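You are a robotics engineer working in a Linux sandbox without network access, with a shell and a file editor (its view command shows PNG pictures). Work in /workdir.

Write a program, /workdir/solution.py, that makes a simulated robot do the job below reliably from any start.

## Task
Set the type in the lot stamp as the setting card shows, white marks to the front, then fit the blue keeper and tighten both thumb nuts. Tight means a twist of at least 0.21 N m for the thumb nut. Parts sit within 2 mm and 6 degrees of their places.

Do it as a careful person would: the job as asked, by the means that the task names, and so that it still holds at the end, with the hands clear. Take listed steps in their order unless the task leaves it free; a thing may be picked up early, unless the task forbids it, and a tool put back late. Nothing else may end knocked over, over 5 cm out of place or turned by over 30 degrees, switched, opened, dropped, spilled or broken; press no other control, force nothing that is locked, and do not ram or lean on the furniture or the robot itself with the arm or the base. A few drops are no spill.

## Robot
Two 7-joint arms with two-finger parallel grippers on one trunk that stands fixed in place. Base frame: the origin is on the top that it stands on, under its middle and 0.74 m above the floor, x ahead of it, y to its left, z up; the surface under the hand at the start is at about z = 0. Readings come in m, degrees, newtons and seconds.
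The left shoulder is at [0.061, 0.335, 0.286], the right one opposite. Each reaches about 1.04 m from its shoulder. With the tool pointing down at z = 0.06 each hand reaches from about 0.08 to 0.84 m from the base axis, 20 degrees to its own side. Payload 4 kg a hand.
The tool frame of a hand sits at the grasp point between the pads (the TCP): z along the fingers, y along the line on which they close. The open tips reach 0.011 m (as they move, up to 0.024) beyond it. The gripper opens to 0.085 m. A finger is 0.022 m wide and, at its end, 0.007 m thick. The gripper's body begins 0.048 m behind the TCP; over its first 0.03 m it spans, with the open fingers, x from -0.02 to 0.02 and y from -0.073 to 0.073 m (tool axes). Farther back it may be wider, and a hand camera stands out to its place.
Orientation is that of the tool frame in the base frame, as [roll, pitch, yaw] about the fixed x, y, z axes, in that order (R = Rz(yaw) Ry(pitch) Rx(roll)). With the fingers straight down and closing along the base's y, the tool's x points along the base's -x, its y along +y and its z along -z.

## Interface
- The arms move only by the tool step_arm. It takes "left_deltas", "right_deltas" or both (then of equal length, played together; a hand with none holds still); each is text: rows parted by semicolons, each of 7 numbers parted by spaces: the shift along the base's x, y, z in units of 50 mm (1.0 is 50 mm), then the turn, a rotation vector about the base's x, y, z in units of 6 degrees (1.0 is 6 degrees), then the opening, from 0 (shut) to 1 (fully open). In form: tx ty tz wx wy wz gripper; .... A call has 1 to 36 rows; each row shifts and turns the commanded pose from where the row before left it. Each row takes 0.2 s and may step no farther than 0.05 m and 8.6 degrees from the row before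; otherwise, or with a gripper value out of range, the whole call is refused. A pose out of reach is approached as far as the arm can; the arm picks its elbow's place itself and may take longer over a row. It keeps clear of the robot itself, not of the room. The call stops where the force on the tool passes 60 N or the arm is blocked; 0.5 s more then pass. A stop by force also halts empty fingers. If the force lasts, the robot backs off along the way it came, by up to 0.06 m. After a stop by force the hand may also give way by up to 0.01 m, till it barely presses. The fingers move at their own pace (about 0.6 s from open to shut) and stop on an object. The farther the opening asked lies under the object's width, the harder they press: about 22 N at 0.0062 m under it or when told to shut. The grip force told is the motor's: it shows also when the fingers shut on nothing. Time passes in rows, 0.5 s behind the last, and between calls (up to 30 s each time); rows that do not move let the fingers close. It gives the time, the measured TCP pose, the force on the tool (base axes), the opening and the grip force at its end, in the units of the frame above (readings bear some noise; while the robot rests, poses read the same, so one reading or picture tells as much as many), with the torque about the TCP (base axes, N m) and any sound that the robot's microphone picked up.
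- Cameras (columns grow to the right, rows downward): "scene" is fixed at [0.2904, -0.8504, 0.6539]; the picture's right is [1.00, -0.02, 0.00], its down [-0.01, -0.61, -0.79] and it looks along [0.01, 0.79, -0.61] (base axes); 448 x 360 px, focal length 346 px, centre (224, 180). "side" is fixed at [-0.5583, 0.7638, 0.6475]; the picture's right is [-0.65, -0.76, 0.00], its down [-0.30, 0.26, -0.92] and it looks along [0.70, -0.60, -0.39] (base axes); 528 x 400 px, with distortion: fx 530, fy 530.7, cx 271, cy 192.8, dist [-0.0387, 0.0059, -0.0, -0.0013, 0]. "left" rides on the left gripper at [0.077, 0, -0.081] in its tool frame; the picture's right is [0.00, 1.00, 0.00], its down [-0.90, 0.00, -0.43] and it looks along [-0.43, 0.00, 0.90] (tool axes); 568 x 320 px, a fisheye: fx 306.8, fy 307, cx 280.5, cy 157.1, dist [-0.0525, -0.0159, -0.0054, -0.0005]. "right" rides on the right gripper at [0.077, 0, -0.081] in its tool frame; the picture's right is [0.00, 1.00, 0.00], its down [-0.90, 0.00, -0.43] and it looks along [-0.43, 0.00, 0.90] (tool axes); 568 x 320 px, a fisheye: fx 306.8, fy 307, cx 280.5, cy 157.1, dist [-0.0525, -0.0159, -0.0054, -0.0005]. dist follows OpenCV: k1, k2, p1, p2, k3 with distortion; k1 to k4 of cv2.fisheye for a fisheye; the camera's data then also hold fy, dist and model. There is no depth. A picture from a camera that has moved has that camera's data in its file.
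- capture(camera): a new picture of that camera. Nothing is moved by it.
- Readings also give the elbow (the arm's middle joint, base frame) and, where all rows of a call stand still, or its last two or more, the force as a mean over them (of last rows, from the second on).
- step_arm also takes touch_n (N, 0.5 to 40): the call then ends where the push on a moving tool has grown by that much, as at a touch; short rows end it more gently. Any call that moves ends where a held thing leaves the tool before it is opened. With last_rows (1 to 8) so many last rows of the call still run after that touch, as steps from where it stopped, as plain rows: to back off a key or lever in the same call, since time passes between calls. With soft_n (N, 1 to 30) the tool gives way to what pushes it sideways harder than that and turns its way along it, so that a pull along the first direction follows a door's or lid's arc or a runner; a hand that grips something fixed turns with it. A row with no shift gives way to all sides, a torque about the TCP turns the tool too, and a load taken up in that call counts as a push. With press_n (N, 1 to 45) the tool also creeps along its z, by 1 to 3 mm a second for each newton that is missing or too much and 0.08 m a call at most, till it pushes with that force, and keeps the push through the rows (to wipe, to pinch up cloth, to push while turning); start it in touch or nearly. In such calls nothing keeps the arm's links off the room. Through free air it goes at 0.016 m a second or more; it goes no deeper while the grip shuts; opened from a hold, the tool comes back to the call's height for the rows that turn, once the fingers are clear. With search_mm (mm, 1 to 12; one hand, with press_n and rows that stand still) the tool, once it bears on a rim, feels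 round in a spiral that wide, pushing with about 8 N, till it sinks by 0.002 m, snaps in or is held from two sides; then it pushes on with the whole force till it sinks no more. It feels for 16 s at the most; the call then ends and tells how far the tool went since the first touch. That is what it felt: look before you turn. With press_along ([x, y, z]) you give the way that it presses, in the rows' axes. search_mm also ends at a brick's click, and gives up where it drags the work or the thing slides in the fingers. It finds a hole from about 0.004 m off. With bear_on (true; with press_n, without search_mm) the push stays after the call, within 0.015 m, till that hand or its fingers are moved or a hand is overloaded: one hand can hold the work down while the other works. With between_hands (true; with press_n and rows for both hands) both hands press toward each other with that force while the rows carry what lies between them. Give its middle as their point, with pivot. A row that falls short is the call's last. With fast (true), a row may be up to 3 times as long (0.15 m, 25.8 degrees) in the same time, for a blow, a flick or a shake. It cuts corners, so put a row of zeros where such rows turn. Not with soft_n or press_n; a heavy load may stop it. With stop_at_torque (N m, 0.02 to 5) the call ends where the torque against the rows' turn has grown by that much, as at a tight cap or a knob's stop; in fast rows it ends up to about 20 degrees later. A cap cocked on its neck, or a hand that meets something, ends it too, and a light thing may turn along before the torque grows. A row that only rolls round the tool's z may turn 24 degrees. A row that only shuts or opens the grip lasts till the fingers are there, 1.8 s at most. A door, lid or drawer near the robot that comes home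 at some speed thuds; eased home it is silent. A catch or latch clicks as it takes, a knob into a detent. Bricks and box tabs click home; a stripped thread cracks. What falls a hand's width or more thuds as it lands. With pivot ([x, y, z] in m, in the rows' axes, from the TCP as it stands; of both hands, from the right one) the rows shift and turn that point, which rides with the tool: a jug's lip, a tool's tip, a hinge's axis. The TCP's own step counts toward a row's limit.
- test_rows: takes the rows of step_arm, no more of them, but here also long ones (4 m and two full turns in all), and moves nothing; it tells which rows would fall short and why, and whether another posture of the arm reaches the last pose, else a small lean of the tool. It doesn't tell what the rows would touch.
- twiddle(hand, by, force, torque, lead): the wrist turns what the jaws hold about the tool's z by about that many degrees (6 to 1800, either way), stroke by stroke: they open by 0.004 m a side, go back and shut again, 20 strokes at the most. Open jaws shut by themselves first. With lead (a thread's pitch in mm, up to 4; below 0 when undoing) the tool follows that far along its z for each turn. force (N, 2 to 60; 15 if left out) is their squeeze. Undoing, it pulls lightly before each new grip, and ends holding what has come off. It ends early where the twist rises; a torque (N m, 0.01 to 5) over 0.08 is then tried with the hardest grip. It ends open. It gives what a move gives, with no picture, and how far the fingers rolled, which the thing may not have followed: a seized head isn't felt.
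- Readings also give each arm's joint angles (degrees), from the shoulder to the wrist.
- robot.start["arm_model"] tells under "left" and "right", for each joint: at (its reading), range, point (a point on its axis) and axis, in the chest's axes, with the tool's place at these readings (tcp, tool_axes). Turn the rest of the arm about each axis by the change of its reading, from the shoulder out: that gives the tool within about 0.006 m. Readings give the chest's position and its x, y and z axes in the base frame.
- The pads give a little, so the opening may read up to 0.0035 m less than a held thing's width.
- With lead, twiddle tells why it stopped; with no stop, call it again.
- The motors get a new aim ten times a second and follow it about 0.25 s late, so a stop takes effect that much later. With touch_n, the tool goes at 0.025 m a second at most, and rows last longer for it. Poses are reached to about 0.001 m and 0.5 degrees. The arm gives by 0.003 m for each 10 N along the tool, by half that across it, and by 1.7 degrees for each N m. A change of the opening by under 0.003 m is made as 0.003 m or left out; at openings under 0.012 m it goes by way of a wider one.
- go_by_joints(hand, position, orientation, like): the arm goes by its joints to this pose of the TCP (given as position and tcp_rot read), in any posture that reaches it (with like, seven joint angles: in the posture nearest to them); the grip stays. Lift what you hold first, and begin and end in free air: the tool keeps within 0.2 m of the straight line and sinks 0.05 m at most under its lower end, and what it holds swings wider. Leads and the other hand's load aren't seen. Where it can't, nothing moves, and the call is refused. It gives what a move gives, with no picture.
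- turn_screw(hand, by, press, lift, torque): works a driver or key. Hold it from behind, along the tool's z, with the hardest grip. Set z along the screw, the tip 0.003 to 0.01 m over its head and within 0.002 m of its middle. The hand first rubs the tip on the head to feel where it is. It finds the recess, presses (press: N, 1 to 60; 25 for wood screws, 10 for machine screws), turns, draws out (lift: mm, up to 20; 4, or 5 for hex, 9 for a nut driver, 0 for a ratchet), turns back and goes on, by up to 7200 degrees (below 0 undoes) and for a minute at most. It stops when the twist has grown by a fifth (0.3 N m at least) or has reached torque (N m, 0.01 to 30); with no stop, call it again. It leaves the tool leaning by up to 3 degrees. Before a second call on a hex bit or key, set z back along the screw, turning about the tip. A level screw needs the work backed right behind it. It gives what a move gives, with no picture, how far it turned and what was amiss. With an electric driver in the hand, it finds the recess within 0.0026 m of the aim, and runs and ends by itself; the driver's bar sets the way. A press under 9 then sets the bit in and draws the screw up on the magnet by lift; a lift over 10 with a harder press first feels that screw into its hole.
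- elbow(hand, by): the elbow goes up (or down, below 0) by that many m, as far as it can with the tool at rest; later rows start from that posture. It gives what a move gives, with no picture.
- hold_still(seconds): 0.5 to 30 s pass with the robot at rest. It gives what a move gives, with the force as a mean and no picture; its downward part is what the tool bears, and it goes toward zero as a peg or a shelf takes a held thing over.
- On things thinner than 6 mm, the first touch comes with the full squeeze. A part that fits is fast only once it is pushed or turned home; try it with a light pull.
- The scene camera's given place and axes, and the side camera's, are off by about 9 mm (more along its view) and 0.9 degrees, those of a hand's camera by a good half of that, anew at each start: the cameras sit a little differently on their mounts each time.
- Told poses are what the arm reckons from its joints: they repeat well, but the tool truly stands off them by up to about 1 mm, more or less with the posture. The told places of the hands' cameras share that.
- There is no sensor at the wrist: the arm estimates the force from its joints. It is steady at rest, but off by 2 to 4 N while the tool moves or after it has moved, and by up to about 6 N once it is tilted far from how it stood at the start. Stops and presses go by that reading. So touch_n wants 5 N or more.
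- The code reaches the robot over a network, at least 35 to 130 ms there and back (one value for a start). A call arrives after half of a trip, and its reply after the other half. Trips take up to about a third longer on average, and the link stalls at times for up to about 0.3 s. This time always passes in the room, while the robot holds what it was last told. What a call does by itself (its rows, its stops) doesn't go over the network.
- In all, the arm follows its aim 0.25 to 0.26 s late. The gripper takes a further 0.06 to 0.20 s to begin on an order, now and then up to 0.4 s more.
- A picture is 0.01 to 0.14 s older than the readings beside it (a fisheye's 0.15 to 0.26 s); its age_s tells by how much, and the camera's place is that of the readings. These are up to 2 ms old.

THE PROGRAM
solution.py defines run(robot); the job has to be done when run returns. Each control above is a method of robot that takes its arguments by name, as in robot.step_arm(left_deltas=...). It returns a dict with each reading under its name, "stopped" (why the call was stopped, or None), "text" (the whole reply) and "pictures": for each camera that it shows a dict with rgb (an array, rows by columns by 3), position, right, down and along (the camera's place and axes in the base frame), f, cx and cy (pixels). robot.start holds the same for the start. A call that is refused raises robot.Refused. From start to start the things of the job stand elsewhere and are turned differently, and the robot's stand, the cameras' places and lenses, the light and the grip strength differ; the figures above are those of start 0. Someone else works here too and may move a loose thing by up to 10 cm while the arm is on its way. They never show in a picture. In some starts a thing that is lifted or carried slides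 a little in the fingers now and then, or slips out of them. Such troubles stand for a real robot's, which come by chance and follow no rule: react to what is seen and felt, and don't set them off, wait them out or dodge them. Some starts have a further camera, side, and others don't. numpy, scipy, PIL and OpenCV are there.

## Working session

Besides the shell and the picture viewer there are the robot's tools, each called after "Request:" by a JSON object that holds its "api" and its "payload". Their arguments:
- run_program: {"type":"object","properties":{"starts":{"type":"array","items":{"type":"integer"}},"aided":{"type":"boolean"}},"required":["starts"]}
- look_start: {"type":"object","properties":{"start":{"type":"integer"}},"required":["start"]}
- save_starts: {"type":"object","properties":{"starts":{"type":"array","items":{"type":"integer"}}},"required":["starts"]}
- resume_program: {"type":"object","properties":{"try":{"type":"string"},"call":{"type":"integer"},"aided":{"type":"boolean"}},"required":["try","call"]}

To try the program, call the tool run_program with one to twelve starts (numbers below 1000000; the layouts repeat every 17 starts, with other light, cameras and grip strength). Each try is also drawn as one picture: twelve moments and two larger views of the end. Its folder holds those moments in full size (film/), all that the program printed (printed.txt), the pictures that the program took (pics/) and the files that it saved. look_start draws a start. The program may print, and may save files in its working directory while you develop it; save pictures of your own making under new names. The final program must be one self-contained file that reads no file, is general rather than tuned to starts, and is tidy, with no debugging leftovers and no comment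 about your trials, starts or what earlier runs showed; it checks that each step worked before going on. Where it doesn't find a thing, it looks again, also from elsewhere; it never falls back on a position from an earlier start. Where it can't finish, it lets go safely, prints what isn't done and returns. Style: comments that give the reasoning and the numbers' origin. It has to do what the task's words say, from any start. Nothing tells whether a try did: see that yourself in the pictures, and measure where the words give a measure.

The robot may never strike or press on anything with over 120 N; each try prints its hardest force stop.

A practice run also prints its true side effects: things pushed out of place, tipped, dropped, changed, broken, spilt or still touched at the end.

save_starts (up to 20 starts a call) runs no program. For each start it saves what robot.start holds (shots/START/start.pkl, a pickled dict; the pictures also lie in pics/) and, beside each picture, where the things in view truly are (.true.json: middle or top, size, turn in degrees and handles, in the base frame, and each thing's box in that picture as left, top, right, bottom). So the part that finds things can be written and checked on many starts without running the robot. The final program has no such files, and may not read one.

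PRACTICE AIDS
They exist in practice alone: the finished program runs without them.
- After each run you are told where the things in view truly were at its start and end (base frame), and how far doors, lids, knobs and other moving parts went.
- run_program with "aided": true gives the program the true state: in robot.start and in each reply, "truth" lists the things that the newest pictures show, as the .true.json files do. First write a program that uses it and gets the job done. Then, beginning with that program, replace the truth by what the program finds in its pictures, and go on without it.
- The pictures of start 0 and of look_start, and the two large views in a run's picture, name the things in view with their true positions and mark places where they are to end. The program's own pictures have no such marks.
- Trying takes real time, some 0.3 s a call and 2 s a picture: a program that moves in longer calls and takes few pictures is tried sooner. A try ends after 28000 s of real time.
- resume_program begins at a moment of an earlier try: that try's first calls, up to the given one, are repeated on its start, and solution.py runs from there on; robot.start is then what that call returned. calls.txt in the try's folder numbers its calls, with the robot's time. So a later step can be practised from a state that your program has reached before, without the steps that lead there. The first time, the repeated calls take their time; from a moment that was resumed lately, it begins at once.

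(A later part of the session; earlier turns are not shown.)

```bash
cd /workdir && sed -n 38,90p src/20_vision.py; cat src/30_arm.py src/40_room.py
```

```text
    @property
    def camera(self):
        return self.told @ self.arm.mount_error

    @property
    def eye(self):
        return self.camera[:3, 3]

    def project(self, points, camera=None):
        """Pixels of points in the base frame, by OpenCV's fisheye model."""
        local = carry(inverse(self.camera if camera is None else camera), points)
        radius = np.hypot(local[..., 0], local[..., 1]) + 1e-12
        # Beyond 80 degrees the model's polynomial would fold back into the picture.
        angle = np.minimum(np.arctan2(radius, local[..., 2]), 1.4)
        scale = angle * np.polyval(self.warp, angle ** 2) / radius
        return self.centre + self.focal * local[..., :2] * scale[..., None]

    def rays(self, pixels):
        """Unit directions in the base frame of pixels."""
        offset = (np.asarray(pixels, float) - self.centre) / self.focal
        radius = norm(offset, axis=-1) + 1e-12
        angle = radius
        for _ in range(8):
            angle = np.minimum(radius / np.polyval(self.warp, angle ** 2), 1.4)
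        local = np.concatenate([offset * (np.sin(angle) / radius)[..., None],
                                np.cos(angle)[..., None]], -1)
        return local @ self.camera[:3, :3].T

    def on_level(self, pixels, z):
        """Where the pixels' rays meet the level plane at height z."""
        rays = self.rays(pixels)
        return self.eye + rays * ((z - self.eye[2]) / np.minimum(rays[..., 2], -1e-3))[..., None]

    def clear_pixels(self):
        """1 where the picture shows the room: not the fingers, the rim or the dark corners."""
        rows, columns = self.rgb.shape[:2]
        mask = np.zeros((rows, columns), np.float32)
        cv2.circle(mask, (round(self.centre[0]), round(self.centre[1])), 290, 1, -1)
        mask[:3], mask[-3:], mask[:, :3], mask[:, -3:] = 0, 0, 0, 0
        grow = self.arm.mount_doubt
        for low, high in finger_boxes(self.opening):
            corners = Shape([(np.array(low) - grow, np.array(high) + grow)]).corners
            pixels = self.project(carry(self.tool, corners)).round().astype(np.int32)
            cv2.fillConvexPoly(mask, cv2.convexHull(pixels), 0)
        return mask

    def shows(self, colour):
        """For each pixel, from -1 if it is not of that colour to 1 if it is; 0 if hidden."""
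        ratio = self.tint / colour
        # Brass and wood lie 40 degrees of hue apart; paper, steel and type all count as grey.
        share = np.clip(1.2 * ratio.real, 0, 1) * (
            np.abs(np.angle(ratio)) < np.radians(30 if colour == GREY else 20))
        return ((2 * share - 1) * self.clear).astype(np.float32)


# --------------------------------------------------------------------------
# One arm: kinematics, routes and moves
# --------------------------------------------------------------------------

JOINT_MARGIN = 4.0      # degrees that a planned way keeps from every joint's end
LOW, HIGH = 0.125, 0.36  # TCP heights: a held part clears the studs; the hand clears the card
CROSSING_GAP = 0.015    # what the hand and its load keep from everything while crossing


def pointing_down(position, like):
    """The tool at position, fingers straight down and closing the same way as in like."""
    yaw = np.degrees(np.arctan2(like[1, 1], like[0, 1])) + 90
    return flat(*position[:2], yaw, position[2]) @ DOWN


class Arm:
    def __init__(self, room, name):
        self.room, self.robot, self.name = room, room.robot, name
        start = self.robot.start
        model = start["arm_model"][name]
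        chest = pose(start["chest position"], np.array(start["chest axes"]).T)
        self.zero = np.radians(model["at"])
        self.limits = np.radians(model["range"])
        # Near a straight wrist, joints 5 and 7 flip round and end at their stops.
        self.limits[5, 0] = np.radians(8)
        self.pivots = carry(chest, model["point"])
        self.axes = np.array(model["axis"]) @ chest[:3, :3].T
        self.axes /= norm(self.axes, axis=1, keepdims=True)
        self.rest_tool = chest @ pose(model["tcp"], np.array(model["tool_axes"]).T)
        self.foot = self.pivots[0] * (1, 1, 0)

        self.mount = inverse(self.tool) @ camera_pose(start["pictures"][name])
        self.mount_error = np.eye(4)
        self.mount_doubt = 0.008    # how far the fingers may be from their place in a picture
        self.grip = FULL_OPENING    # the opening last asked for
        self.load = None            # what it holds: a Thing, with its frame in the tool's

    def reading(self, what):
        return self.room.readings[f"{self.name}_{what}"]

    @property
    def tool(self):
        angles = Rotation.from_euler("xyz", self.reading("tcp_rot"), degrees=True)
        return pose(self.reading("position"), angles.as_matrix())

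    @property
    def joints(self):
        return np.radians(self.reading("joint angles"))

    @property
    def opening(self):
        return self.reading("grip_width")

    # ---- kinematics

    def forward(self, joints):
        """The tool's pose, the Jacobian and the joints' places."""
        frame, pivots, axes = np.eye(4), [], []
        for pivot, axis, angle in zip(self.pivots, self.axes, joints - self.zero):
            pivots.append(frame[:3, :3] @ pivot + frame[:3, 3])
            axes.append(frame[:3, :3] @ axis)
            rotation = rotation_of(axis * angle)
            frame = frame @ pose(pivot - rotation @ pivot, rotation)
        tool, pivots, axes = frame @ self.rest_tool, np.array(pivots), np.array(axes)
        return tool, np.vstack([np.cross(axes, tool[:3, 3] - pivots).T, axes.T]), pivots

    def follow(self, joints, path):
        """Joint angles along a path. The arm's controller takes the least joint motion for
        each step, and so does this; None if it loses the path."""
        trace, start = [], self.forward(joints)[0]
        for end in path:
            for goal in between(start, end, 0.05, 15):
                for _ in range(6):
                    tool, jacobian, _ = self.forward(joints)
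                    error = np.concatenate(difference(tool, goal))
                    if norm(error) < 0.001:
                        break
                    joints = joints + jacobian.T @ np.linalg.solve(
                        jacobian @ jacobian.T + 1e-4 * np.eye(6), error)
                else:
                    return None
                trace.append(joints)
            start = end
        return np.array(trace)

    def margin(self, trace):
        """The least room, in degrees, that any joint has along a trace."""
        if trace is None:
            return -np.inf
        links = np.array([self.forward(joints)[2][2:6] for joints in trace[::-3]])
        # 0.06 m: the links' radius and a little.
        if min((wall.distance(links).min() for wall in self.room.walls), default=1) < 0.06:
            return -np.inf
        # The elbow's stretched end leaves the arm stiff and slow, so it counts half.
        low, high = trace - self.limits[:, 0], self.limits[:, 1] - trace
        low[:, 3] /= 2
        return np.degrees(min(low.min(), high.min()))

    def posture(self, path):
        """Joint angles for a path's first pose from which the arm can follow the rest,
        elbow up if that will do; None if there are none."""
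        wrist = carry(path[0], (0, 0, -0.31))
        shoulder = self.pivots[1]
        # The wrist's centre is 0.31 m behind the TCP; the links are 0.42 and 0.31 m long.
        for goal in path:
            if not 0.24 < norm(carry(goal, (0, 0, -0.31)) - shoulder) < 0.735:
                return None
        bearing = np.arctan2(*(wrist - shoulder)[1::-1])
        best, best_margin = None, JOINT_MARGIN
        for swivel in (0, -35, 35, -70, 70):
            seed = np.radians([0, 30, swivel, 90, 0, 60, 0.0])
            place = self.forward(seed)[2][5] - shoulder
            seed[0] = (bearing - np.arctan2(place[1], place[0])) * self.axes[0, 2]
            # Roll the hand first, so that the other joints need not help with that.
            tool = self.forward(seed)[0]
            seed[6] = difference(tool, path[0])[1] @ self.forward(seed)[1][3:, 6]
            trace = self.follow(seed, path[:1])
            if trace is None:
                continue
            joints = (trace[-1] + np.pi) % (2 * np.pi) - np.pi
            margin = self.margin(self.follow(joints, path))
            if margin > best_margin:
                best, best_margin = joints, margin
            if best_margin > 10:
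                break
        return best

    # ---- routes

    def clearance(self, poses, opening=None, ignore=(), loaded=True):
        """The least distance between the hand, at these poses, and the room's things."""
        points = hand_points(round(self.opening if opening is None else opening, 3))
        if self.load is not None and loaded:
            shape = self.load.shape
            points = np.vstack([points, carry(self.load.frame, shape.points[::3])])
        return self.room.clearance(np.array([carry(p, points) for p in poses]), ignore)

    def crossings(self, start, end):
        """Ways from one raised pose to another: turning either way round, on an arc about the
        arm's foot (which keeps the reach even) or straight, tilted or held upright."""
        closing = [np.degrees(np.arctan2(p[1, 1], p[0, 1])) for p in (start, end)]
        short = (closing[1] - closing[0] + 180) % 360 - 180
        upright = [pointing_down(p[:3, 3], p) for p in (start, end)]
        for (first, last), arc, yaw in itertools.product(
                ((start, end), upright), (True, False), (short, short - np.copysign(360, short))):
            move, spin = difference(first, pose(last[:3, 3], turn(Z, -yaw)[:3, :3] @ last[:3, :3]))
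            a, b = (complex(*(p[:2, 3] - self.foot[:2])) for p in (first, last))
            count = int(max(norm(move) / 0.04, abs(yaw) / 20, np.degrees(norm(spin)) / 15)) + 1
            way = [first]
            for share in np.arange(1, count + 1) / count:
                step = advance(first, move * share, spin * share)
                step[:3, :3] = turn(Z, yaw * share)[:3, :3] @ step[:3, :3]
                if arc:
                    spot = (abs(a) + (abs(b) - abs(a)) * share) * np.exp(
                        1j * (np.angle(a) + np.angle(b / a) * share))
                    step[:2, 3] = self.foot[:2] + (spot.real, spot.imag)
                way.append(step)
            yield [start, *way, end]

    def route(self, target, onward):
        """A way up, across and down to target, from which the onward poses can follow."""
        here, tested = self.tool, 0
        for height in (LOW, 0.16, 0.22, HIGH):
            up, over = (at_height(p, max(height, p[2, 3])) for p in (here, target))
            # Next to the trunk the way's ends are themselves closer than the usual gap.
            gap = np.clip(self.clearance([up, over]) - 0.002, 0.003, CROSSING_GAP)
            for way in self.crossings(up, over):
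                if self.clearance(way) < gap:
                    continue
                trace = self.follow(self.joints, way + [target, *onward])
                # The first steps only leave the place where the arm already is.
                if trace is None or self.margin(trace[min(3, len(trace) - 1):]) < JOINT_MARGIN:
                    continue
                if self.passes(way + [target, *onward]):
                    return way + [target]
                tested += 1
                if tested == 5:
                    return None
        return None

    def passes(self, path):
        """Whether the robot itself finds the whole path in reach and clear of its own parts."""
        ends = path[:1] + path[1:-6][::len(path) // 26 + 1] + path[1:][-6:]
        reply = self.robot.test_rows(**{f"{self.name}_deltas": ";".join(self.rows(ends))})
        return "fall short" not in reply["text"]

    def travel(self, target, onward=()):
        """Go to target over the things on the bench, by way of a new posture if need be."""
        self.claim(target[:3, 3])
        way = self.route(target, onward)
        if way is None and self.lift_elbow():
            way = self.route(target, onward)
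        if way is None:
            self.change_posture(target, onward)
            way = self.route(target, onward)
        if way is None:
            raise Trouble(f"the {self.name} arm finds no way to {target[:3, 3].round(3)}")
        self.go(way, stride=0.025 if self.load else 0.045)

    def claim(self, *spots):
        """Have the other arm leave room for this one to go to these spots."""
        self.room.worker = self
        for other in self.room.arms:
            if other is not self:
                other.make_way(self, [self.tool[:3, 3], *spots])

    def lift_elbow(self):
        """The elbow drifts sideways from move to move; tells whether it had to be set up."""
        raised, swivel = np.degrees(self.joints[1:3])
        # With the upper arm near upright there is no telling which way is up for the elbow.
        if raised < 20 or not 25 < abs(swivel) < 120:
            return False
        self.room.note(self.robot.elbow(hand=self.name, by=0.3))
        return True

    def change_posture(self, target, onward):
        """Take up the posture that suits target, high over the middle of the bench, where
        the wide swing of a move by joints meets nothing."""
        joints = self.posture([target, *onward])
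        if joints is None:
            raise Trouble(f"{target[:3, 3].round(3)} is out of the {self.name} arm's reach")
        way = carry(self.room.chase.frame, (0, -0.12, 0)) - self.foot
        hub = self.foot + 0.42 * way / norm(way) + HIGH * Z
        self.claim(hub, target[:3, 3])
        goal = pointing_down(hub, target)
        trace = self.follow(joints, next(self.crossings(at_height(target, LOW), goal)))
        if trace is None:
            raise Trouble(f"the {self.name} arm has no posture for {target[:3, 3].round(3)}")
        for change in (0, 45, -45, 90, -90, 180):
            way = self.route(pointing_down(hub, turn(Z, change) @ self.tool), ())
            if way is not None:
                self.go(way, stride=0.03)
                break
        else:
            self.go([at_height(self.tool, HIGH)], strict=False)
        like = np.clip(trace[-1], self.limits[:, 0] + 0.1, self.limits[:, 1] - 0.1)
        try:
            self.room.note(self.robot.go_by_joints(
                hand=self.name, position=hub.tolist(), like=np.degrees(like).tolist(),
                orientation=Rotation.from_matrix(goal[:3, :3]).as_euler("xyz", True).tolist()))
        except self.robot.Refused as refusal:
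            raise Trouble(f"the {self.name} arm cannot change its posture: {refusal}") from None

    def make_way(self, worker, spots):
        """Swing aside, high up, if the other arm needs room to reach these spots."""
        spots = [*spots, *carry(self.room.chase.frame, [(x, 0, 0) for x in STUDS])]
        lane = np.vstack([np.linspace(worker.foot, spot, 12) for spot in spots])[:, :2]

        def gap(place):
            # Each hand reaches out up to 0.11 m with its camera; 0.34 m leaves plenty.
            return min(norm(lane - place[:2], axis=1).min(), 0.34)

        here = self.tool
        if gap(here[:3, 3]) > 0.28 and here[2, 3] > LOW:
            return
        bearing = np.degrees(np.arctan2(*(here[:3, 3] - self.foot)[1::-1]))
        # At 0.4 m the upper arm stays off the upright, where joints 1 and 3 trade places.
        places = [(carry(flat(*self.foot[:2], angle), (radius, 0, HIGH)), angle - bearing, radius)
                  for angle in range(-120, 121, 15) for radius in (0.4, 0.28)]
        places.sort(key=lambda place: (-gap(place[0]), -place[2], abs(place[1])))
        for place, swing, _ in places:
            if gap(place) < gap(here[:3, 3]) + 0.03 and here[2, 3] > HIGH - 0.05:
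                return
            for change in (swing, swing + 90, swing - 90):
                target = pointing_down(place, turn(Z, change) @ here)
                way = self.clearance([target]) > 0.03 and self.route(target, ())
                if way:
                    self.go(way, stride=0.045)
                    return

    # ---- moves

    def row(self, move=(0, 0, 0), spin=(0, 0, 0)):
        values = [*np.divide(move, 0.05), *np.degrees(spin) / 6, self.grip / FULL_OPENING]
        return " ".join(f"{value:.5f}" for value in values)

    def rows(self, poses):
        return [self.row(*difference(a, b)) for a, b in zip([self.tool, *poses], poses)]

    def play(self, rows, **options):
        """Send rows; gives the reason if the robot stopped them."""
        for first in range(0, len(rows), 36):
            reply = self.robot.step_arm(
                **{f"{self.name}_deltas": ";".join(rows[first:first + 36])}, **options)
            self.room.note(reply)
            if reply["stopped"]:
                return reply["stopped"]
        return None

    def go(self, path, stride=0.02, strict=True):
        """Straight lines through the poses of path, in free air."""
        poses, start = [], self.tool
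        for end in path:
            if apart(start, end) > 1e-5 or norm(difference(start, end)[1]) > 1e-4:
                poses += between(start, end, stride, 8)
            start = end
        stopped = self.play(self.rows(poses) or [self.row()])
        move, spin = difference(self.tool, path[-1])
        # A reading taken under load is off by the arm's give, and so is the move after it.
        if not stopped and (norm(move) > 0.002 or norm(spin) > 0.02):
            stopped = self.play(self.rows(between(self.tool, path[-1], stride, 8)))
            move, spin = difference(self.tool, path[-1])
        if strict and (stopped or norm(move) > 0.004 or norm(spin) > 0.04):
            raise Trouble(f"the {self.name} arm did not arrive: {stopped or 'it fell short'}")

    def settle(self, target, points, tolerance=0.00015):
        """Creep up on target till these points (tool frame) are that near their places,
        sideways. The joints stick and slip by up to a millimetre, so it takes some tries."""
        for attempt in range(9):
            error = carry(target, points) - carry(self.tool, points)
            if (attempt and norm(error[:, :2], axis=1).max() < tolerance * (1 + attempt / 8)
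                    and np.abs(error[:, 2]).max() < 0.0007):
                return
            move, spin = difference(self.tool, target)
            if norm(move) > 0.004 or norm(spin) > 0.05:
                self.go([target], stride=0.01)
                continue
            gain = 0.6 if attempt else 1
            # Three rows at rest: the arm creeps on by 0.3 mm after a call's end.
            self.play([self.row(move * gain, spin * gain)] + [self.row()] * 3)

    def lower(self, depth, force, stride=0.002):
        """Straight down till the push has grown by force; tells whether it did."""
        count = max(1, int(np.ceil(depth / stride)))
        return self.play([self.row((0, 0, -depth / count))] * count, touch_n=force) is not None

    def rise(self, height, stride=0.01):
        count = max(1, int(np.ceil(height / stride)))
        return self.play([self.row((0, 0, height / count))] * count)

        self.grip = opening
        self.play([self.row()] * 3)

    def look(self):
        """A picture at rest: the fisheye's are up to 0.26 s old."""
        self.room.note(self.robot.hold_still(seconds=0.6))
        picture = self.robot.capture(camera=self.name)["pictures"][self.name]
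        return View(picture, self, self.opening)


# --------------------------------------------------------------------------
# What is known of the bench
# --------------------------------------------------------------------------

class Room:
    def __init__(self, robot):
        self.robot, self.readings = robot, dict(robot.start)
        self.walls = []         # tall things that the arm's links must miss too
        self.things = []        # the parts on the bench
        self.chase = None
        self.fitted = {}        # the parts that are in the stamp, with their frames in its frame
        self.overview = []      # pictures from high up
        self.worker = None      # the arm that moved last
        self.arms = [Arm(self, "left"), Arm(self, "right")]
        # The camera mast with its bracket, and the columns that the arms stand on.
        self.trunk = Thing(Shape(
            [block(0.10, 0.21, 0.045, 0.115)],
            [(0, 0, 0.052, 0, 0.1), (0, 0, 0.035, 0, 0.8)]
            + [(*arm.foot[:2], 0.052, 0, 0.29) for arm in self.arms]), np.eye(4))

    def note(self, reply):
        self.readings.update(reply)
        return reply

    def move_chase(self, frame):
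        """The chase stands loose, and what is fitted goes with it."""
        self.chase.frame = frame
        for part, local in self.fitted.items():
            part.frame = frame @ local

    @property
    def obstacles(self):
        return [self.trunk, *self.walls, *self.things]

    def clearance(self, points, ignore=()):
        """The least distance of the points from the bench and what stands on it."""
        points = points.reshape(-1, 3)
        # The bench is level and flat, so a millimetre and a half over it is as good as five.
        lowest = points[:, 2].min()
        least = lowest + 0.0036 if lowest > 0.0014 else 0.0
        least = min(least, self.trunk.distance(points).min() - 0.012)
        for wall in self.walls:
            least = min(least, wall.distance(points).min() - 0.003)
        low = points[points[:, 2] < STUD_TOP + 0.04]
        for thing in self.things:
            near = low[norm(low[:, :2] - thing.middle[:2], axis=1) < thing.shape.radius + 0.04]
            if len(near) and thing not in ignore:
                least = min(least, thing.distance(near).min())
        return least
```

```bash
cd /workdir && cat src/50_survey.py src/60_grasp.py
```

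```text
# --------------------------------------------------------------------------
# Looking round
# --------------------------------------------------------------------------

FRONT, LEFT, RIGHT, BACK = -90, 180, 0, 90      # sides of the chase, as yaws in its frame
# From 0.44 m a picture takes in about 1 m along the bench and 0.4 m across it. The first
# four of these points (chase's frame) cover the bench; the rest see behind things.
STATIONS = [(0, 0.12), (-0.25, -0.08), (0, -0.2), (0.3, -0.08),
            (0.35, 0.12), (-0.35, 0.12), (0.4, -0.25), (-0.4, -0.25)]
WALL = 0.33     # the bench's back wall is 0.36 m behind the chase's middle


def observe(room, point, distance, sides=(FRONT, RIGHT, LEFT, BACK), tilts=(20, 5), arms=None):
    """A picture of a point from that far off, with the camera on the first of these sides
    of the hand that an arm can manage; None if none can."""
    for arm in arms or sorted(room.arms, key=lambda arm: arm is not room.worker):
        for side, tilt in itertools.product(sides, tilts):
            attitude = turn(Z, heading(room.chase.frame) + side) @ DOWN @ turn(Y, tilt)
            # Aim 6 degrees off the picture's middle, away from the fingers.
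            camera = attitude @ arm.mount @ turn(X, 6)
            tool = shift(*(point - camera[:3, 3] - distance * camera[:3, 2])) @ attitude
            if (tool[2, 3] < LOW - 0.02 or arm.clearance([tool], FULL_OPENING) < CROSSING_GAP
                    or arm.posture([tool]) is None):
                continue
            try:
                arm.grip = FULL_OPENING
                arm.travel(tool)
            except Trouble:
                continue
            return arm.look()
    return None


def look_down(room, point, sides=(FRONT, RIGHT, LEFT, BACK)):
    view = observe(room, point * (1, 1, 0), 0.44, sides)
    room.overview += [view] if view else []


def search(room, what, finder, stations=STATIONS[4:] + STATIONS):
    """What finder makes of the overview; while that is nothing, add to the overview."""
    for index, station in enumerate([*stations, None]):
        found = finder(room.overview) if room.overview else None
        if found:
            return found
        if station is not None:
            sides = (FRONT, RIGHT, LEFT, BACK) if index < 4 else (RIGHT, LEFT, BACK, FRONT)
            look_down(room, carry(room.chase.frame, (*station, 0)), sides)
    raise Trouble(f"cannot find {what}")


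def find_chase(room):
    """Till the chase is found nothing is known of the room, so the hands look from over
    their own places: raised, then tilted and turned about the wrist."""
    for arm in room.arms:
        arm.go([at_height(arm.tool, max(HIGH, arm.tool[2, 3]))], stride=0.04, strict=False)
    views = {arm: [] for arm in room.arms}
    for step in (np.eye(4), turn(Y, 25), turn(Y, -25) @ turn(Z, 60), turn(Z, -120)):
        for arm in room.arms:
            arm.go([arm.tool @ shift(z=-0.31) @ step @ shift(z=0.31)], stride=0.04, strict=False)
            views[arm].append(arm.look())
            # The whole chase gives a contrast over 0.8, parts of the card up to 0.6.
            for contrast, frame in find_bars(views[arm], GREY, (0.280, 0.056), CHASE_TOP)[:1]:
                if contrast > 0.75:
                    # Its front is the side that faces the robot.
                    frame = frame @ turn(Z, 180 * (frame[:3, 1] @ frame[:3, 3] < 0))
                    room.chase = Thing(CHASE, frame, "chase")
                    room.things.append(room.chase)
                    return
    raise Trouble("cannot find the chase")


def find_card(room):
    """By the strip of paper along its lower edge, which has the mat in front of it."""
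    yaws = [heading(room.chase.frame) + change for change in range(-30, 31, 2)]

    def finder(views):
        bars = find_bars(views, GREY, (0.420, 0.024), 0.006, yaws, open_back=True)
        return [frame for contrast, frame in bars if contrast > 0.78]

    frame = search(room, "the setting card", finder)[0] @ shift(y=-0.012) @ CARD_STANCE
    frame, _ = fit(CARD, frame, room.overview, loose(0.01, 0.01, 0.01, 1, 1, 1), (6, 4, 2))
    return Thing(CARD, frame, "card")


def calibrate_camera(room, arm):
    """Views of the empty chase from three sides; tells whether they made sense."""
    views = [view for view in room.overview if view.arm is arm]
    point = carry(room.chase.frame, (0, 0, CHASE_TOP))
    for side, distances in ((LEFT, (0.26, 0.33)), (FRONT, (0.22, 0.30)), (RIGHT, (0.22, 0.30))):
        looks = (observe(room, point, distance, (side,), (0, 15), [arm]) for distance in distances)
        views += itertools.islice(filter(None, looks), 1)
    if len(views) < 2:
        return False
    frame, support = calibrate(arm, room.chase.frame, views)
    if support < 0.6:
        arm.mount_error = np.eye(4)
        return False
    arm.mount_doubt = 0.0012
    room.move_chase(frame)
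    return True


def read_card(room, card):
    """The sign for each pocket, from the card's row "from the front"; None for a spacer."""
    middle = carry(card.frame, (0, FRONT_ROW + 0.04, 0))
    for distance, tilts in ((0.30, (-15, 0)), (0.36, (0, 15)), (0.42, (-10, 15))):
        view = observe(room, middle, distance, (FRONT,), tilts)
        if view is None:
            continue
        frame, support = fit(CARD, card.frame, [view], loose(0.01, 0.01, 0.01, 2, 2, 2),
                             (8, 5, 3, 1.5))
        ends = [(x, FRONT_ROW + y, 0) for x in CELLS for y in (-0.018, 0.018)]
        if support > 0.7 and view.sees(carry(frame, ends)).all():
            card.frame = frame
            return [card_glyph(view, frame @ shift(x, FRONT_ROW)) for x in CELLS]
    raise Trouble("cannot read the setting card")


def find_holders(room):
    """Add the wooden holders that the overview shows and that are not yet known."""
    holders = []
    for contrast, frame in find_bars(room.overview, WOOD, (0.206, 0.040), HOLDER_TOP):
        known = any(thing.shape is HOLDER and apart(thing.frame, frame) < 0.05
                    for thing in room.things)
        # A holder with its type gives over 0.65, a wooden bench's edge about 0.4.
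        if contrast > 0.55 and not known:
            frame = frame @ turn(Z, 180 * (frame[:3, 0] @ room.chase.frame[:3, 0] < 0))
            frame, _ = fit(HOLDER, frame, room.overview, loose(0.005, 0.005, yaw=2), (4, 2, 1.5))
            holders.append(Thing(HOLDER, frame, "holder"))
    room.things += holders
    return holders


def type_in(room, holder):
    """The pieces that stand in a holder, each with the pictures that show it."""
    point = carry(holder.frame, (0, 0, 0.035))
    # A slanting view from the front shows the marks, a steep one the faces.
    looks = [observe(room, point, 0.19, (FRONT,), (-25, -12)),
             observe(room, point, 0.21, (FRONT, RIGHT, LEFT), (12, 0))]
    views = list(filter(None, looks)) or room.overview
    pieces = []
    for x in HOLDER_SEATS:
        frame = holder.frame @ shift(x, 0, HOLDER_FLOOR)
        core = carry(frame, [(a, b, 0.032) for a in (-0.003, 0.003) for b in (-0.003, 0.003)])
        if np.mean([view.paint(core, view.shows(GREY)) for view in views]) > 0:
            frame, _ = fit(TYPE, frame, views, loose(0.002, 0.002, yaw=2), others=[holder])
            pieces.append(Thing(TYPE, frame))
    room.things += pieces
    return [(piece, views) for piece in pieces]


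def find_type(room, glyphs):
    """The piece of type for each of the signs: the best pairing over all the pieces."""
    pieces = []

    def finder(_):
        for holder in find_holders(room):
            pieces.extend(type_in(room, holder))
        if len(pieces) < len(glyphs):
            return None
        scores = np.array([[[resemblance(glyph, piece.frame @ turn(Z, way), views)
                             for way in (0, 180)] for piece, views in pieces] for glyph in glyphs])
        signs, chosen = linear_sum_assignment(scores.max(2), maximize=True)
        if scores.max(2)[signs, chosen].min() < 0.5:
            return None
        for sign, index in zip(signs, chosen):
            piece = pieces[index][0]
            piece.glyph = glyphs[sign]
            piece.frame = piece.frame @ turn(Z, 180 * scores[sign, index].argmax())
        return [pieces[index][0] for index in chosen]

    return search(room, "all the type that the card asks for", finder)


def find_keeper(room, stations=STATIONS[4:] + STATIONS):
    def finder(views):
        # Its slot shows the mat, so the whole keeper gives a contrast of only 0.67.
        for contrast, frame in find_bars(views, BLUE, (0.276, KEEPER_WIDTH), KEEPER_THICK)[:1]:
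            frame, support = fit(KEEPER, frame, views, loose(0.005, 0.005, yaw=3), (4, 2, 1.5))
            if contrast > 0.5 and support > 0.5:
                return [frame]
        return None

    return search(room, "the keeper", finder, stations)[0]


def sightings(room, views, colour, known):
    """Places of small patches of a colour on the mat that none of the known things explains,
    the most closely seen first."""
    found = []
    for view in views:
        mask = view.shows(colour) > 0
        ground = view.on_level(np.column_stack([columns, rows]), 0)
        for thing in [room.trunk, *room.walls, *known]:
            hidden = thing.hides(view.eye, ground, 0.004)
            mask[rows[hidden], columns[hidden]] = False
        _, labels, stats, centres = cv2.connectedComponentsWithStats(mask.astype(np.uint8))
        for label, point in list(enumerate(view.on_level(centres, 0.012)))[1:]:
            distance = norm(point - view.eye)
            # A part shows 3 to 10 square centimetres, less when partly hidden.
            if not 1e-4 < stats[label, 4] * (distance / view.focal[0]) ** 2 < 22e-4:
                continue
            patch = (labels == label).astype(np.uint8)
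            ring = cv2.dilate(patch, np.ones((13, 13))) > cv2.dilate(patch, np.ones((5, 5)))
            if (np.abs(view.tint[ring]) < 0.07).mean() > 0.2:
                found.append((distance, point))
    return [point for _, point in sorted(found, key=lambda entry: entry[0])]


def study(room, shapes, point, colour):
    """The part at a point, from close pictures of two or more sides, and those pictures."""
    others = [thing for thing in room.obstacles if thing.distance(point) < 0.15]
    views, thing, support = [], None, 0
    for distance, side in itertools.product((0.22, 0.32), (RIGHT, FRONT, LEFT, BACK)):
        view = observe(room, point, distance, (side,), (0, 15, -15, 35))
        if view is None or not view.sees(point[None] + 0.004 * Z, others).all():
            continue
        views.append(view)
        if len(views) > 1:
            thing, support = recognise(shapes, point, 0, views, colour, others)
            # A part that leans on something takes a third view.
            if len(views) == 4 or support > 0.7 and (lean(thing.frame) < 1 or len(views) == 3):
                break
    return (thing if support > 0.55 else None), views


def find_brass(room, spacers, nuts):
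    """Add the brass parts that lie about, till there are so many spacers and nuts."""
    tried = []

    def finder(views):
        while True:
            brass = [thing for thing in room.things if thing.shape in (SPACER, NUT)]
            places = [point for point in sightings(room, views, BRASS, brass)
                      if all(norm(point - other) > 0.015 for other in tried)]
            kinds = [thing.shape for thing in brass]
            if kinds.count(SPACER) >= spacers and kinds.count(NUT) >= nuts:
                return brass
            if not places:
                return None
            tried.append(places[0])
            thing, _ = study(room, (SPACER, NUT), places[0], BRASS)
            if thing and all(norm(thing.middle - other.middle) > 0.01 for other in brass):
                room.things.append(thing)

    return search(room, "the spacers and the thumb nuts", finder)


def survey(room):
    """Find everything. Gives what goes into each pocket (None for a spacer) and the keeper."""
    find_chase(room)
    chase = room.chase.frame
    wall = Thing(Shape([((-2, WALL, 0), (2, 1, 2))]), chase, "wall")
    # Till the card is found, keep above its 0.27 m wherever it may stand.
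    room.walls = [wall, Thing(Shape([((-0.45, 0.08, 0), (0.45, WALL, 0.28))]), chase)]
    main = room.worker = min(room.arms, key=lambda arm: norm(arm.foot - carry(chase, 0.05 * X)))
    for station in STATIONS[:4]:
        look_down(room, carry(chase, (*station, 0)))
    card = find_card(room)
    room.walls = [wall, card]

    for arm in sorted(room.arms, key=lambda arm: arm is main):
        if not (calibrate_camera(room, arm) or calibrate_camera(room, arm)):
            raise Trouble(f"the {arm.name} camera's pictures do not fit the chase")
    glyphs = read_card(room, card)
    keeper = Thing(KEEPER, find_keeper(room), "keeper")
    room.things.append(keeper)
    pieces = iter(find_type(room, [glyph for glyph in glyphs if glyph is not None]))
    row = [None if glyph is None else next(pieces) for glyph in glyphs]
    find_brass(room, row.count(None), len(STUDS))
    return row, keeper


# --------------------------------------------------------------------------
# Ways to hold a part, and the choice between them
# --------------------------------------------------------------------------

PAD_HALF = 0.011        # half a finger's width
SLACK = 0.009           # how much wider than the part the jaws come down
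TIP_GAP = 0.0016        # between fingertips and bench: the tool is within 1 mm of its reading
CHANGE_OF_HANDS = 1.5   # what it costs to call in the other arm; 10 degrees of lean cost 1


Grasp = collections.namedtuple("Grasp", "tool width")    # the tool's pose in the part's frame


def grasp_at(x, z, tilt, width, side=0.0):
    """The grasp with the fingertips' middle at (x, 0, z) of the part's frame, turned by side
    about the part's z. A positive tilt, about the closing line, raises the camera."""
    tips = turn(Z, side) @ shift(x, 0, z) @ DOWN @ turn(Y, tilt)
    return Grasp(tips @ shift(z=-tip_reach(width)), width)


def kept_above(grasp, frame, level):
    """The grasp, drawn back till the fingertips' corners are above level with the part there."""
    tool = frame @ grasp.tool
    corners = [(x, y, tip_reach(grasp.width)) for x in (-PAD_HALF, PAD_HALF)
               for y in (-grasp.width / 2 - 0.012, grasp.width / 2 + 0.012)]
    short = max(level - carry(tool, corners)[:, 2].min(), 0)
    return Grasp(inverse(frame) @ drawn_back(tool, short), grasp.width)


def setting_grasps(shape):
    """Grasps with which a part can be put in its final place."""
    if shape is NUT:
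        # By its upper half: with the nut home, the turning fingers pass 3 mm over the type.
        return [grasp_at(0, 0.008, 0, NUT_WIDTH)]
    if shape is KEEPER:
        return [kept_above(grasp_at(0, 0, tilt, KEEPER_WIDTH), np.eye(4), TIP_GAP)
                for tilt in (0, -10, -20)]
    # Across the row, the camera over the pockets still empty. The fingers end 2.4 mm above
    # the chase and 2 mm short of the neighbour's shank, whose face is 10 mm from the middle.
    grasps = []
    for tilt in (0, -8, 8, -16, 16):
        x = PAD_HALF * (np.cos(np.radians(tilt)) + np.tan(np.radians(max(tilt, 0)))) - 0.008
        grasps.append(kept_above(grasp_at(x, 0, tilt, SHANK[1]), np.eye(4), 0.015))
    return grasps


def moving_grasps(part):
    """Grasps with which a part can be taken from where it is and stood upright on the bench."""
    if part.shape is NUT:
        grasps = [grasp_at(0, 0.003, tilt, NUT_WIDTH, side)
                  for side in range(0, 360, 30) for tilt in (0, -15, 15, -30, 30, 45)]
    elif part.shape is KEEPER:
        grasps = [grasp_at(x, 0, tilt, KEEPER_WIDTH, side) for side in (0, 180)
                  for x in (0, -0.025, 0.025) for tilt in (0, -10, 10, -20, 20)]
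    else:
        # The tips reach 4 mm past a point on the shank's axis. The camera would touch the
        # bench at a tilt of 40 degrees one way, the wrist at 70 degrees the other way.
        grasps = [grasp_at(0.004 * np.sin(np.radians(tilt)),
                           height - 0.004 * np.cos(np.radians(tilt)),
                           tilt, SHANK[side % 180 == 0], side)
                  for side in (0, 90, 180, 270) for height in (0.017, 0.023)
                  for tilt in (0, -15, 15, -30, 30, 45, 60)]
    return [kept_above(kept_above(grasp, np.eye(4), TIP_GAP), part.frame, TIP_GAP)
            for grasp in grasps if slant(part.frame @ grasp.tool) < 66]


def likenesses(shape):
    """The turns that leave a part looking the same."""
    if shape is TYPE:
        return [np.eye(4)]
    return [turn(Z, angle) for angle in range(0, 360, 30 if shape is NUT else 180)]


def slant(tool):
    return 180 - lean(tool)


def drawn_back(tool, height):
    """The tool raised by height, within the plane of its pads."""
    up = Z - tool[2, 1] * tool[:3, 1]
    return pose(up * height / up[2]) @ tool


def overhead(tool):
    return drawn_back(tool, max(LOW - tool[2, 3], 0.04))


class Move:
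    """One arm takes a part with a grasp and puts it down at goal."""

    def __init__(self, arm, part, grasp, goal):
        self.arm, self.part, self.grasp, self.goal = arm, part, grasp, goal
        self.pick, self.place = part.frame @ grasp.tool, goal @ grasp.tool
        self.cost = ((slant(self.pick) + slant(self.place)) / 20
                     + CHANGE_OF_HANDS * (arm is not arm.room.worker))

    def room_at(self, tool):
        """What the open hand keeps from other things on its way down to a pose."""
        way = [drawn_back(tool, height) for height in (0, 0.01, 0.025, 0.045, 0.07)]
        return self.arm.clearance(way, self.grasp.width + SLACK, [self.part], loaded=False)

    def in_reach(self, tool):
        return self.arm.posture([overhead(tool), tool]) is not None


def direct_moves(room, part, goal):
    """Moves that take a part straight to its goal, the easiest first."""
    if lean(part.frame) > 10:
        return
    yield from workable([Move(arm, part, Grasp(same @ tool, width), goal @ inverse(same))
                         for arm in room.arms for tool, width in setting_grasps(part.shape)
                         for same in likenesses(part.shape)])


def workable(moves):
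    """Those of the moves that have room and are in reach; ample room goes before ease."""
    rooms, reaches = {}, {}

    def known(table, test, move, tool):
        key = (move.arm.name, move.grasp.width, tool.round(5).tobytes())
        if key not in table:
            table[key] = test(move, tool)
        return table[key]

    for move in moves:
        gap = known(rooms, Move.room_at, move, move.pick)
        move.cost += np.inf if gap < 0.001 else 2 * max(0, 1 - gap / 0.005)
    for move in sorted((m for m in moves if m.cost < np.inf), key=lambda m: m.cost):
        if (known(reaches, Move.in_reach, move, move.pick)
                and known(rooms, Move.room_at, move, move.place) > 0.001
                and known(reaches, Move.in_reach, move, move.place)):
            yield move


def free_spots(room, part):
    """Upright poses on the bench in front of the chase, with room for the hand all round."""
    spots = []
    for x, y in itertools.product(np.arange(-0.2, 0.21, 0.04), np.arange(-0.24, -0.07, 0.02)):
        spot = at_height(room.chase.frame @ shift(x, y), 0)
        points = carry(spot, part.shape.corners) * (1, 1, 0) + 0.004 * Z
        gap = min(thing.distance(points).min() for thing in room.obstacles if thing is not part)
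        reach = [norm(spot[:3, 3] - arm.foot) for arm in room.arms]
        # With the tool upright an arm works best from 0.3 to 0.6 m off its foot.
        awkward = sum(max(0.3 - r, r - 0.6, 0) for r in reach)
        if gap > 0.015:
            spots.append((20 * max(0.045 - gap, 0) + 3 * awkward + apart(spot, part.frame), spot))
    return [spot for _, spot in sorted(spots, key=lambda entry: entry[0])]


def detours(room, part):
    """Moves that stand a part upright on a free spot, for a better grasp from there."""
    sides = (0, 180) if part.shape is KEEPER else (0, 90, 180, 270)
    for spot in free_spots(room, part)[:3]:
        yield from workable([Move(arm, part, grasp, spot @ turn(Z, side)) for side in sides
                             for grasp in moving_grasps(part) for arm in room.arms])
```

```bash
cd /workdir && cat dev/log.py dev/trace.py dev/only_survey.py lg.py mock.py dry.py data.py lay.py show.py
```

```text
import pickle as _pickle
class _Log:
    def __init__(s, robot):
        s._r=robot; s.start=robot.start; s.Refused=robot.Refused; s.f=open('log.pkl','wb'); s.n=0; s.truth=robot.start.get('truth')
        _pickle.dump(('start',{},robot.start),s.f)
    def __getattr__(s,name):
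        f=getattr(s._r,name)
        def call(**k):
            try: r=f(**k)
            except s.Refused as e:
                _pickle.dump((name,k,str(e)),s.f); print('   REFUSED',name,e); raise
            s.n+=1; s.truth=r.get('truth',s.truth)
            _pickle.dump((name,k,r),s.f); s.f.flush(); return r
        return call

import time as _time
_R=[None]
def _t(): return '%6.1f #%d'%(_R[0].readings['time'],_R[0].robot.n)
def _c(F):
    F=inverse(_R[0].chase.frame)@F; return '(%.1f %.1f %.1f|%.1f %.1f)'%(*(F[:3,3]*1000),heading(F),lean(F))
def _nm(s): return [k for k,v in globals().items() if v is s and k.isupper()][0]
def _wrap(name,show):
    f=globals()[name]
    def g(*a,**k):
        try: r=f(*a,**k)
        except Trouble as e: print(_t(),name,'TROUBLE',e); raise
        s=show(r,*a,**k)
        if s is not None: print(_t(),name,s)
        return r
    globals()[name]=g
_wrap('find_chase',lambda r,room:(room.chase.frame[:2,3].round(3),round(heading(room.chase.frame))))
_wrap('calibrate',lambda r,arm,c,v:'%s n=%d sup %.2f %s'%(arm.name,len(v),r[1],(arm.mount_error[:3,3]*1000).round(1)))
_wrap('recognise',lambda r,sh,p,l,v,*a:'%s n=%d %.2f %s'%(_nm(r[0].shape),len(v),r[1],_c(r[0].frame)))
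_wrap('look_down',lambda r,room,p,*a:carry(inverse(room.chase.frame),p).round(2))
_wrap('find_keeper',lambda r,*a:_c(r))
_lsa=linear_sum_assignment
def linear_sum_assignment(S,maximize):
    a,b=_lsa(S,maximize=maximize); tot=S[a,b].sum(); m=[]
    for i,j in zip(a,b):
        S2=S.copy(); S2[i,j]=-9; x,y=_lsa(S2,maximize=True); m.append(tot-S2[x,y].sum())
    print(_t(),'scores',S[a,b].round(2),'margins',np.round(m,2)); return a,b
_Room=Room
def Room(robot):
    _R[0]=_Room(robot); return _R[0]
_cp=Arm.change_posture
def _cp2(s,*a): print(_t(),'change_posture',s.name,s.reading('joint angles')); return _cp(s,*a)
Arm.change_posture=_cp2
def _seat_name(p):
    x,y=carry(inverse(_R[0].chase.frame),p.frame[:3,3])[:2]
    try: return ('KPR??'[round((x-.216)/.042)] if x>0 else ('12345' if y<-.03 else '7CFGJ')[round((x+.384)/.042)])
    except IndexError: return '?'
_wrap('survey',lambda r,room:''.join('_' if p is None else _seat_name(p)+('' if p.frame[:3,0]@room.chase.frame[:3,0]>0 else '!') for p in r[0]))
def run(robot):
    room=Room(_Log(robot)); survey(room)
import pickle,sys,numpy as np
def load(d):
    f=open(d+'/log.pkl','rb'); out=[]
    while True:
        try: out.append(pickle.load(f))
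        except EOFError: return out
if __name__=='__main__':
    L=load(sys.argv[1]); a=int(sys.argv[2]) if len(sys.argv)>2 else 0; b=int(sys.argv[3]) if len(sys.argv)>3 else len(L)
    for i,(n,k,r) in list(enumerate(L))[a:b]:
        if isinstance(r,str): print(i,n,k,'REFUSED',r); continue
        h='left' if ('left_deltas' in k or k.get('hand')=='left' or k.get('camera')=='left') else 'right'
        kk={x:(y if not x.endswith('deltas') else y.count(';')+1) for x,y in k.items()}
        if n=='test_rows': print(i,n,kk,r['text'][:260].replace('\n',' ')); continue
        print(i,n,kk,r.get('time'),r.get(h+'_position'),r.get(h+'_tcp_rot'),r.get(h+'_joint angles'),r.get(h+'_force'),r.get(h+'_grip_width'),r.get('stopped'))
"""Kinematic stand-in built from the published arm model, for checking plans offline."""
import numpy as np,pickle
from sol import *
import lay
class Mock:
    class Refused(Exception): pass
    def __init__(s,n):
        s.start=lay.start(n); s.R=Room(s); s.arms={a.name:a for a in s.R.arms}
        s.q={k:a.joints for k,a in s.arms.items()}; s.w={k:.085 for k in s.q}; s.t=0; s.calls={}; s.least=1; s.bad=[]
    def cnt(s,k): s.calls[k]=s.calls.get(k,0)+1
    def reply(s,stopped=None):
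        r={'time':s.t,'stopped':stopped,'text':''}
        for k,a in s.arms.items():
            T,_,p=a.forward(s.q[k]); r[k+'_position']=T[:3,3].tolist(); r[k+'_tcp_rot']=Rotation.from_matrix(T[:3,:3]).as_euler('xyz',True).tolist()
            r[k+'_joint angles']=np.degrees(s.q[k]).round(2).tolist(); r[k+'_grip_width']=s.w[k]; r[k+'_elbow']=p[3]; r[k+'_force']=[0,0,0]
        return r
    def skel(s,k,q):
        T,_,p=s.arms[k].forward(q); P=[s.arms[k].foot,p[1],p[3],p[5],carry(T,(0,0,-.06))]
        return np.vstack([np.linspace(a,b,8) for a,b in zip(P,P[1:])]+[carry(T,[(.06,0,-.1)])])
    def gap(s,k,q):
        o='left' if k=='right' else 'right'
        return norm(s.skel(k,q)[:,None]-s.skel(o,s.q[o])[None],axis=2).min()-.095
    def sim(s,kw):
        k='left' if 'left_deltas' in kw else 'right'; a=s.arms[k]; T=a.forward(s.q[k])[0]; path=[]
        for r in kw[k+'_deltas'].split(';'):
            v=np.array(r.split(),float); T=advance(T,v[:3]*.05,np.radians(v[3:6]*6)); path.append(T)
        tr=a.follow(s.q[k],path)
        ok=tr is not None and (tr>a.limits[:,0]-.1*np.eye(7)[5]).all() and (tr<a.limits[:,1]).all()
        g=min(s.gap(k,q) for q in tr[::-2]) if ok else 0
        return k,tr,ok,g,len(path),v[6]
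    def test_rows(s,**kw):
        s.cnt('test'); k,tr,ok,g,n,_=s.sim(kw); return {'text':'every row is in reach' if ok and g>.01 else 'fall short'}
    def step_arm(s,**kw):
        s.cnt('step'); k,tr,ok,g,n,w=s.sim(kw); s.t+=n*.2+.5; s.w[k]=w*.085
        if not ok: s.bad.append('limit'); return s.reply('blocked')
        s.least=min(s.least,g); s.q[k]=tr[-1]; return s.reply()
    def hold_still(s,seconds): s.t+=seconds; return s.reply()
    def elbow(s,hand,by):
        s.cnt('elbow'); a=s.arms[hand]; q=s.q[hand]; T=a.forward(q)[0]
        for _ in range(60):
            _,J,p=a.forward(q); n=np.linalg.svd(J)[2][-1]
            c=[a.follow(q+d*.05*n,[T]) for d in(1,-1)]; c=[t[-1] for t in c if t is not None and (t[-1]>a.limits[:,0]).all() and (t[-1]<a.limits[:,1]).all()]
            c=[x for x in c if a.forward(x)[2][3,2]>p[3,2]+1e-5]
            if not c: break
            q=c[0]
        s.q[hand]=q; s.t+=3; return s.reply()
    def go_by_joints(s,hand,position,like,orientation):
        s.cnt('joints'); a=s.arms[hand]; tr=a.follow(np.radians(like),[pose(position,Rotation.from_euler('xyz',orientation,True).as_matrix())])
        if tr is None: raise s.Refused('no')
        s.q[hand]=tr[-1]; s.t+=5; return s.reply()
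import sys,time,numpy as np,lay
from sol import *
from mock import Mock
SEAT={}
for row,(x0,y) in zip(('12345','7CFGJ','KPR'),((-.384,-.08),(-.384,.03),(.216,.03))):
    for i,c in enumerate(row): SEAT[c]=(x0+.042*i,y)
CARDS={0:(0.568,-0.075,-85)}
def world(n):
    m=Mock(n); room=Room(m); T=lay.truths(n); C=lay.chase_of(T)
    room.chase=Thing(CHASE,C,'chase'); room.things=[room.chase]+[Thing(HOLDER,C@shift(x,y),'holder') for x,y in((-.3,-.08),(-.3,.03),(.3,.03))]
    room.things+=[Thing(TYPE,C@shift(*SEAT[c],.008),c) for c in SEAT]
    room.walls=[Thing(Shape([((-2,.33,0),(2,1,2))]),C)]
    card=C@shift(0,.14)
    for t in T:
        F=flat(*t['centre'][:2],t['yaw'])
        if 'card' in t['name']: card=F@shift(0,-.0965)
        if 'nut' in t['name']: room.things.append(Thing(NUT,F,'nut'))
        if 'keeper' in t['name']: room.things.append(Thing(KEEPER,F,'keeper'))
        if 'spacer' in t['name']:
            if t['tilt']==90: F=F@shift(z=.01)@turn(X,90)@shift(z=-.017)
            if t['tilt']==61: F=F@shift(z=.014)@turn(Y,-61)@shift(z=-.017)
            room.things.append(Thing(SPACER,F,'_'))
    room.walls.append(Thing(CARD,card@turn(X,62)))
    room.worker=room.arms[n!=10]
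    return m,room
def do(m,room,part,goals,log):
    for k in range(3):
        t=time.time(); final=True
        mv=next(direct_moves(room,part,goals),None)
        if mv is None: final=False; mv=next(detours(room,part),None)
        if mv is None: log.append(part.name+':NONE'); return
        a=mv.arm; log.append('%s:%s%d/%d%s'%(part.name,a.name[0],slant(mv.pick).round(),slant(mv.place).round(),'' if final else '*'))
        try:
            a.set_grip(.085); a.travel(overhead(mv.pick),[mv.pick]); a.set_grip(mv.grasp.width); a.go([mv.pick]); room.things.remove(part); a.load=Thing(part.shape,inverse(mv.grasp.tool))
            a.go([overhead(mv.pick)]); a.travel(overhead(mv.place),[mv.place]); a.go([mv.place]); a.load=None; part.frame=mv.goal; room.things.append(part); a.go([overhead(mv.place)])
        except Trouble as e: log.append('TROUBLE(%s)'%e); a.load=None; return
        if time.time()-t>8: log.append('[%ds]'%(time.time()-t))
        if final: return
if __name__=='__main__':
  for n in map(int,sys.argv[1:]):
    t=time.time(); m,room=world(n); C=room.chase.frame; log=[]; done=[]
    for a in room.arms: a.go([at_height(a.tool,.36)])
    for c,x in list(zip('1KRG_3452_7P',POCKETS))+[('keeper',0),('nut',-.122),('nut',.122)]:
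        p=[t for t in room.things if t.name==c and t not in done][0]; done.append(p)
        G=C@shift(x,0,{'keeper':.046,'nut':.054}.get(c,.02))
        do(m,room,p,G,log)
    print(n,' '.join(log),'|',round(m.t),m.calls,round(m.least,3),m.bad,round(time.time()-t))
import lg,lay,numpy as np,cv2
from sol import *
class R: 
    class Refused(Exception): pass
def views(d):
    L=lg.load(d); r=R(); r.start=L[0][2]; room=Room(r); out=[]; arms={a.name:a for a in room.arms}; T={}
    for i,(n,k,rep) in enumerate(L):
        if n=='tag':
            if k['tag']: out[-1].tag=k['tag']
            continue
        if isinstance(rep,str): continue
        if n=='capture':
            a=arms[k['camera']]; v=View(rep['pictures'][a.name],a,a.opening); v.tag='first'; v.truth=rep.get('truth'); v.call=i; out.append(v)
        elif n!='test_rows': room.note(rep)
    return room,out
def montage(ims,out,cols,sc=1,flip=True):
    ims=[cv2.resize(np.ascontiguousarray(np.clip(i,0,255).astype(np.uint8)[::(-1 if flip else 1),::(-1 if flip else 1)]),None,fx=sc,fy=sc,interpolation=cv2.INTER_CUBIC) for i in ims]
    ims=[np.dstack([i]*3) if i.ndim==2 else i for i in ims]
    H=max(i.shape[0] for i in ims);W=max(i.shape[1] for i in ims); ims=[np.pad(i,((0,H-i.shape[0]),(0,W-i.shape[1]),(0,0))) for i in ims]
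    while len(ims)%cols: ims.append(ims[0]*0)
    cv2.imwrite(out,np.vstack([np.hstack(ims[i:i+cols]) for i in range(0,len(ims),cols)])[...,::-1])
def draw(v,things,sc=3,col=(255,0,255),img=None):
    im=cv2.resize(v.rgb,None,fx=sc,fy=sc,interpolation=cv2.INTER_CUBIC) if img is None else img
    for t in things:
        P=carry(t.frame,t.shape.points); P=P[~t.hides(v.eye,P,-.0001)]
        for p in v.project(P): cv2.circle(im,tuple(int(x) for x in np.round((p+.5)*sc-.5)),1,col,-1)
    return im
def crop(v,im,P,half,sc=3):
    c=np.round((v.project(np.array(P,float))+.5)*sc).astype(int); h=half*sc; im=np.pad(im,((h,h),(h,h),(0,0))); c=np.clip(c,0,[568*sc,320*sc])
    return im[c[1]:c[1]+2*h,c[0]:c[0]+2*h]
def calibrated(n,run='010',show=False):
    room,V=views(f'runs/{run}_start{n}'); T=lay.truths(n); C=lay.chase_of(T)
    a=[v for v in V if v.tag=='cal'][0].arm; W=[v for v in V if v.arm is a and v.tag in('cal','survey')]
    F,sup=calibrate(a,C,W); a.mount_doubt=.002
    if show: print(n,a.name,len(W),'sup %.2f'%sup,'chase',(inverse(C)@F)[:3,3].round(4)*1000,round(heading(inverse(C)@F),2),'mount',(a.mount_error[:3,3]*1000).round(1),np.degrees(difference(np.eye(4),a.mount_error)[1]).round(2))
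    room.chase=Thing(CHASE,F); return room,V,T,F
import pickle,json,glob,numpy as np
from sol import *
def truths(n):
    out=[]
    for f in sorted(glob.glob(f'shots/{n}/pics/*.true.json')):
        d=json.load(open(f))
        d=d if isinstance(d,list) else d.get('things',d)
        for t in d:
            if not any(t['name']==u['name'] and norm(np.subtract(t['centre'],u['centre']))<.004 for u in out): out.append(t)
    return out
def chase_of(T):
    for nm,off in(('letter k type',(.216,.03)),('letter p type',(.258,.03)),('letter r type',(.3,.03)),('figure five type',(-.216,-.08)),('letter g type',(-.258,.03))):
        k=[t for t in T if t['name']==nm]
        if k: return flat(*k[0]['centre'][:2],k[0]['yaw'])@shift(-off[0],-off[1])
def start(n): return pickle.load(open(f'shots/{n}/start.pkl','rb'))
if __name__=='__main__':
    s=start(0); print(s['arm_model']['left']['range'],s['arm_model']['right']['range'])
    for n in range(17):
        T=truths(n); C=chase_of(T); I=inverse(C); s=start(n)
        f=lambda p:'(%.2f,%.2f)'%tuple(carry(I,[*p[:2],0])[:2])
        print(n,'C',C[:2,3].round(2),round(heading(C)),'L',f((.061,.335)),'R',f((.061,-.335)),'|',' '.join(t['name'].split()[-1 if 'keeper' not in t['name'] else 0][:3]+f(t['centre'])+(str(round(t['yaw']-heading(C))%180) if 'nut' not in t['name'] else '') for t in sorted(T,key=lambda t:t['name']) if 'type' not in t['name']))
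import cv2,sys,pickle,numpy as np
def load(f):
    if f.endswith('.pkl'): return pickle.load(open(f,'rb'))[0]['rgb'][...,::-1]
    return cv2.imread(f)
out=sys.argv[1]; sc=float(sys.argv[2]); cols=int(sys.argv[3])
ims=[cv2.resize(np.ascontiguousarray(load(f)[::-1,::-1]),None,fx=sc,fy=sc,interpolation=cv2.INTER_CUBIC) for f in sys.argv[4:]]
while len(ims)%cols: ims.append(ims[0]*0)
cv2.imwrite(out,np.vstack([np.hstack(ims[i:i+cols]) for i in range(0,len(ims),cols)]))
```

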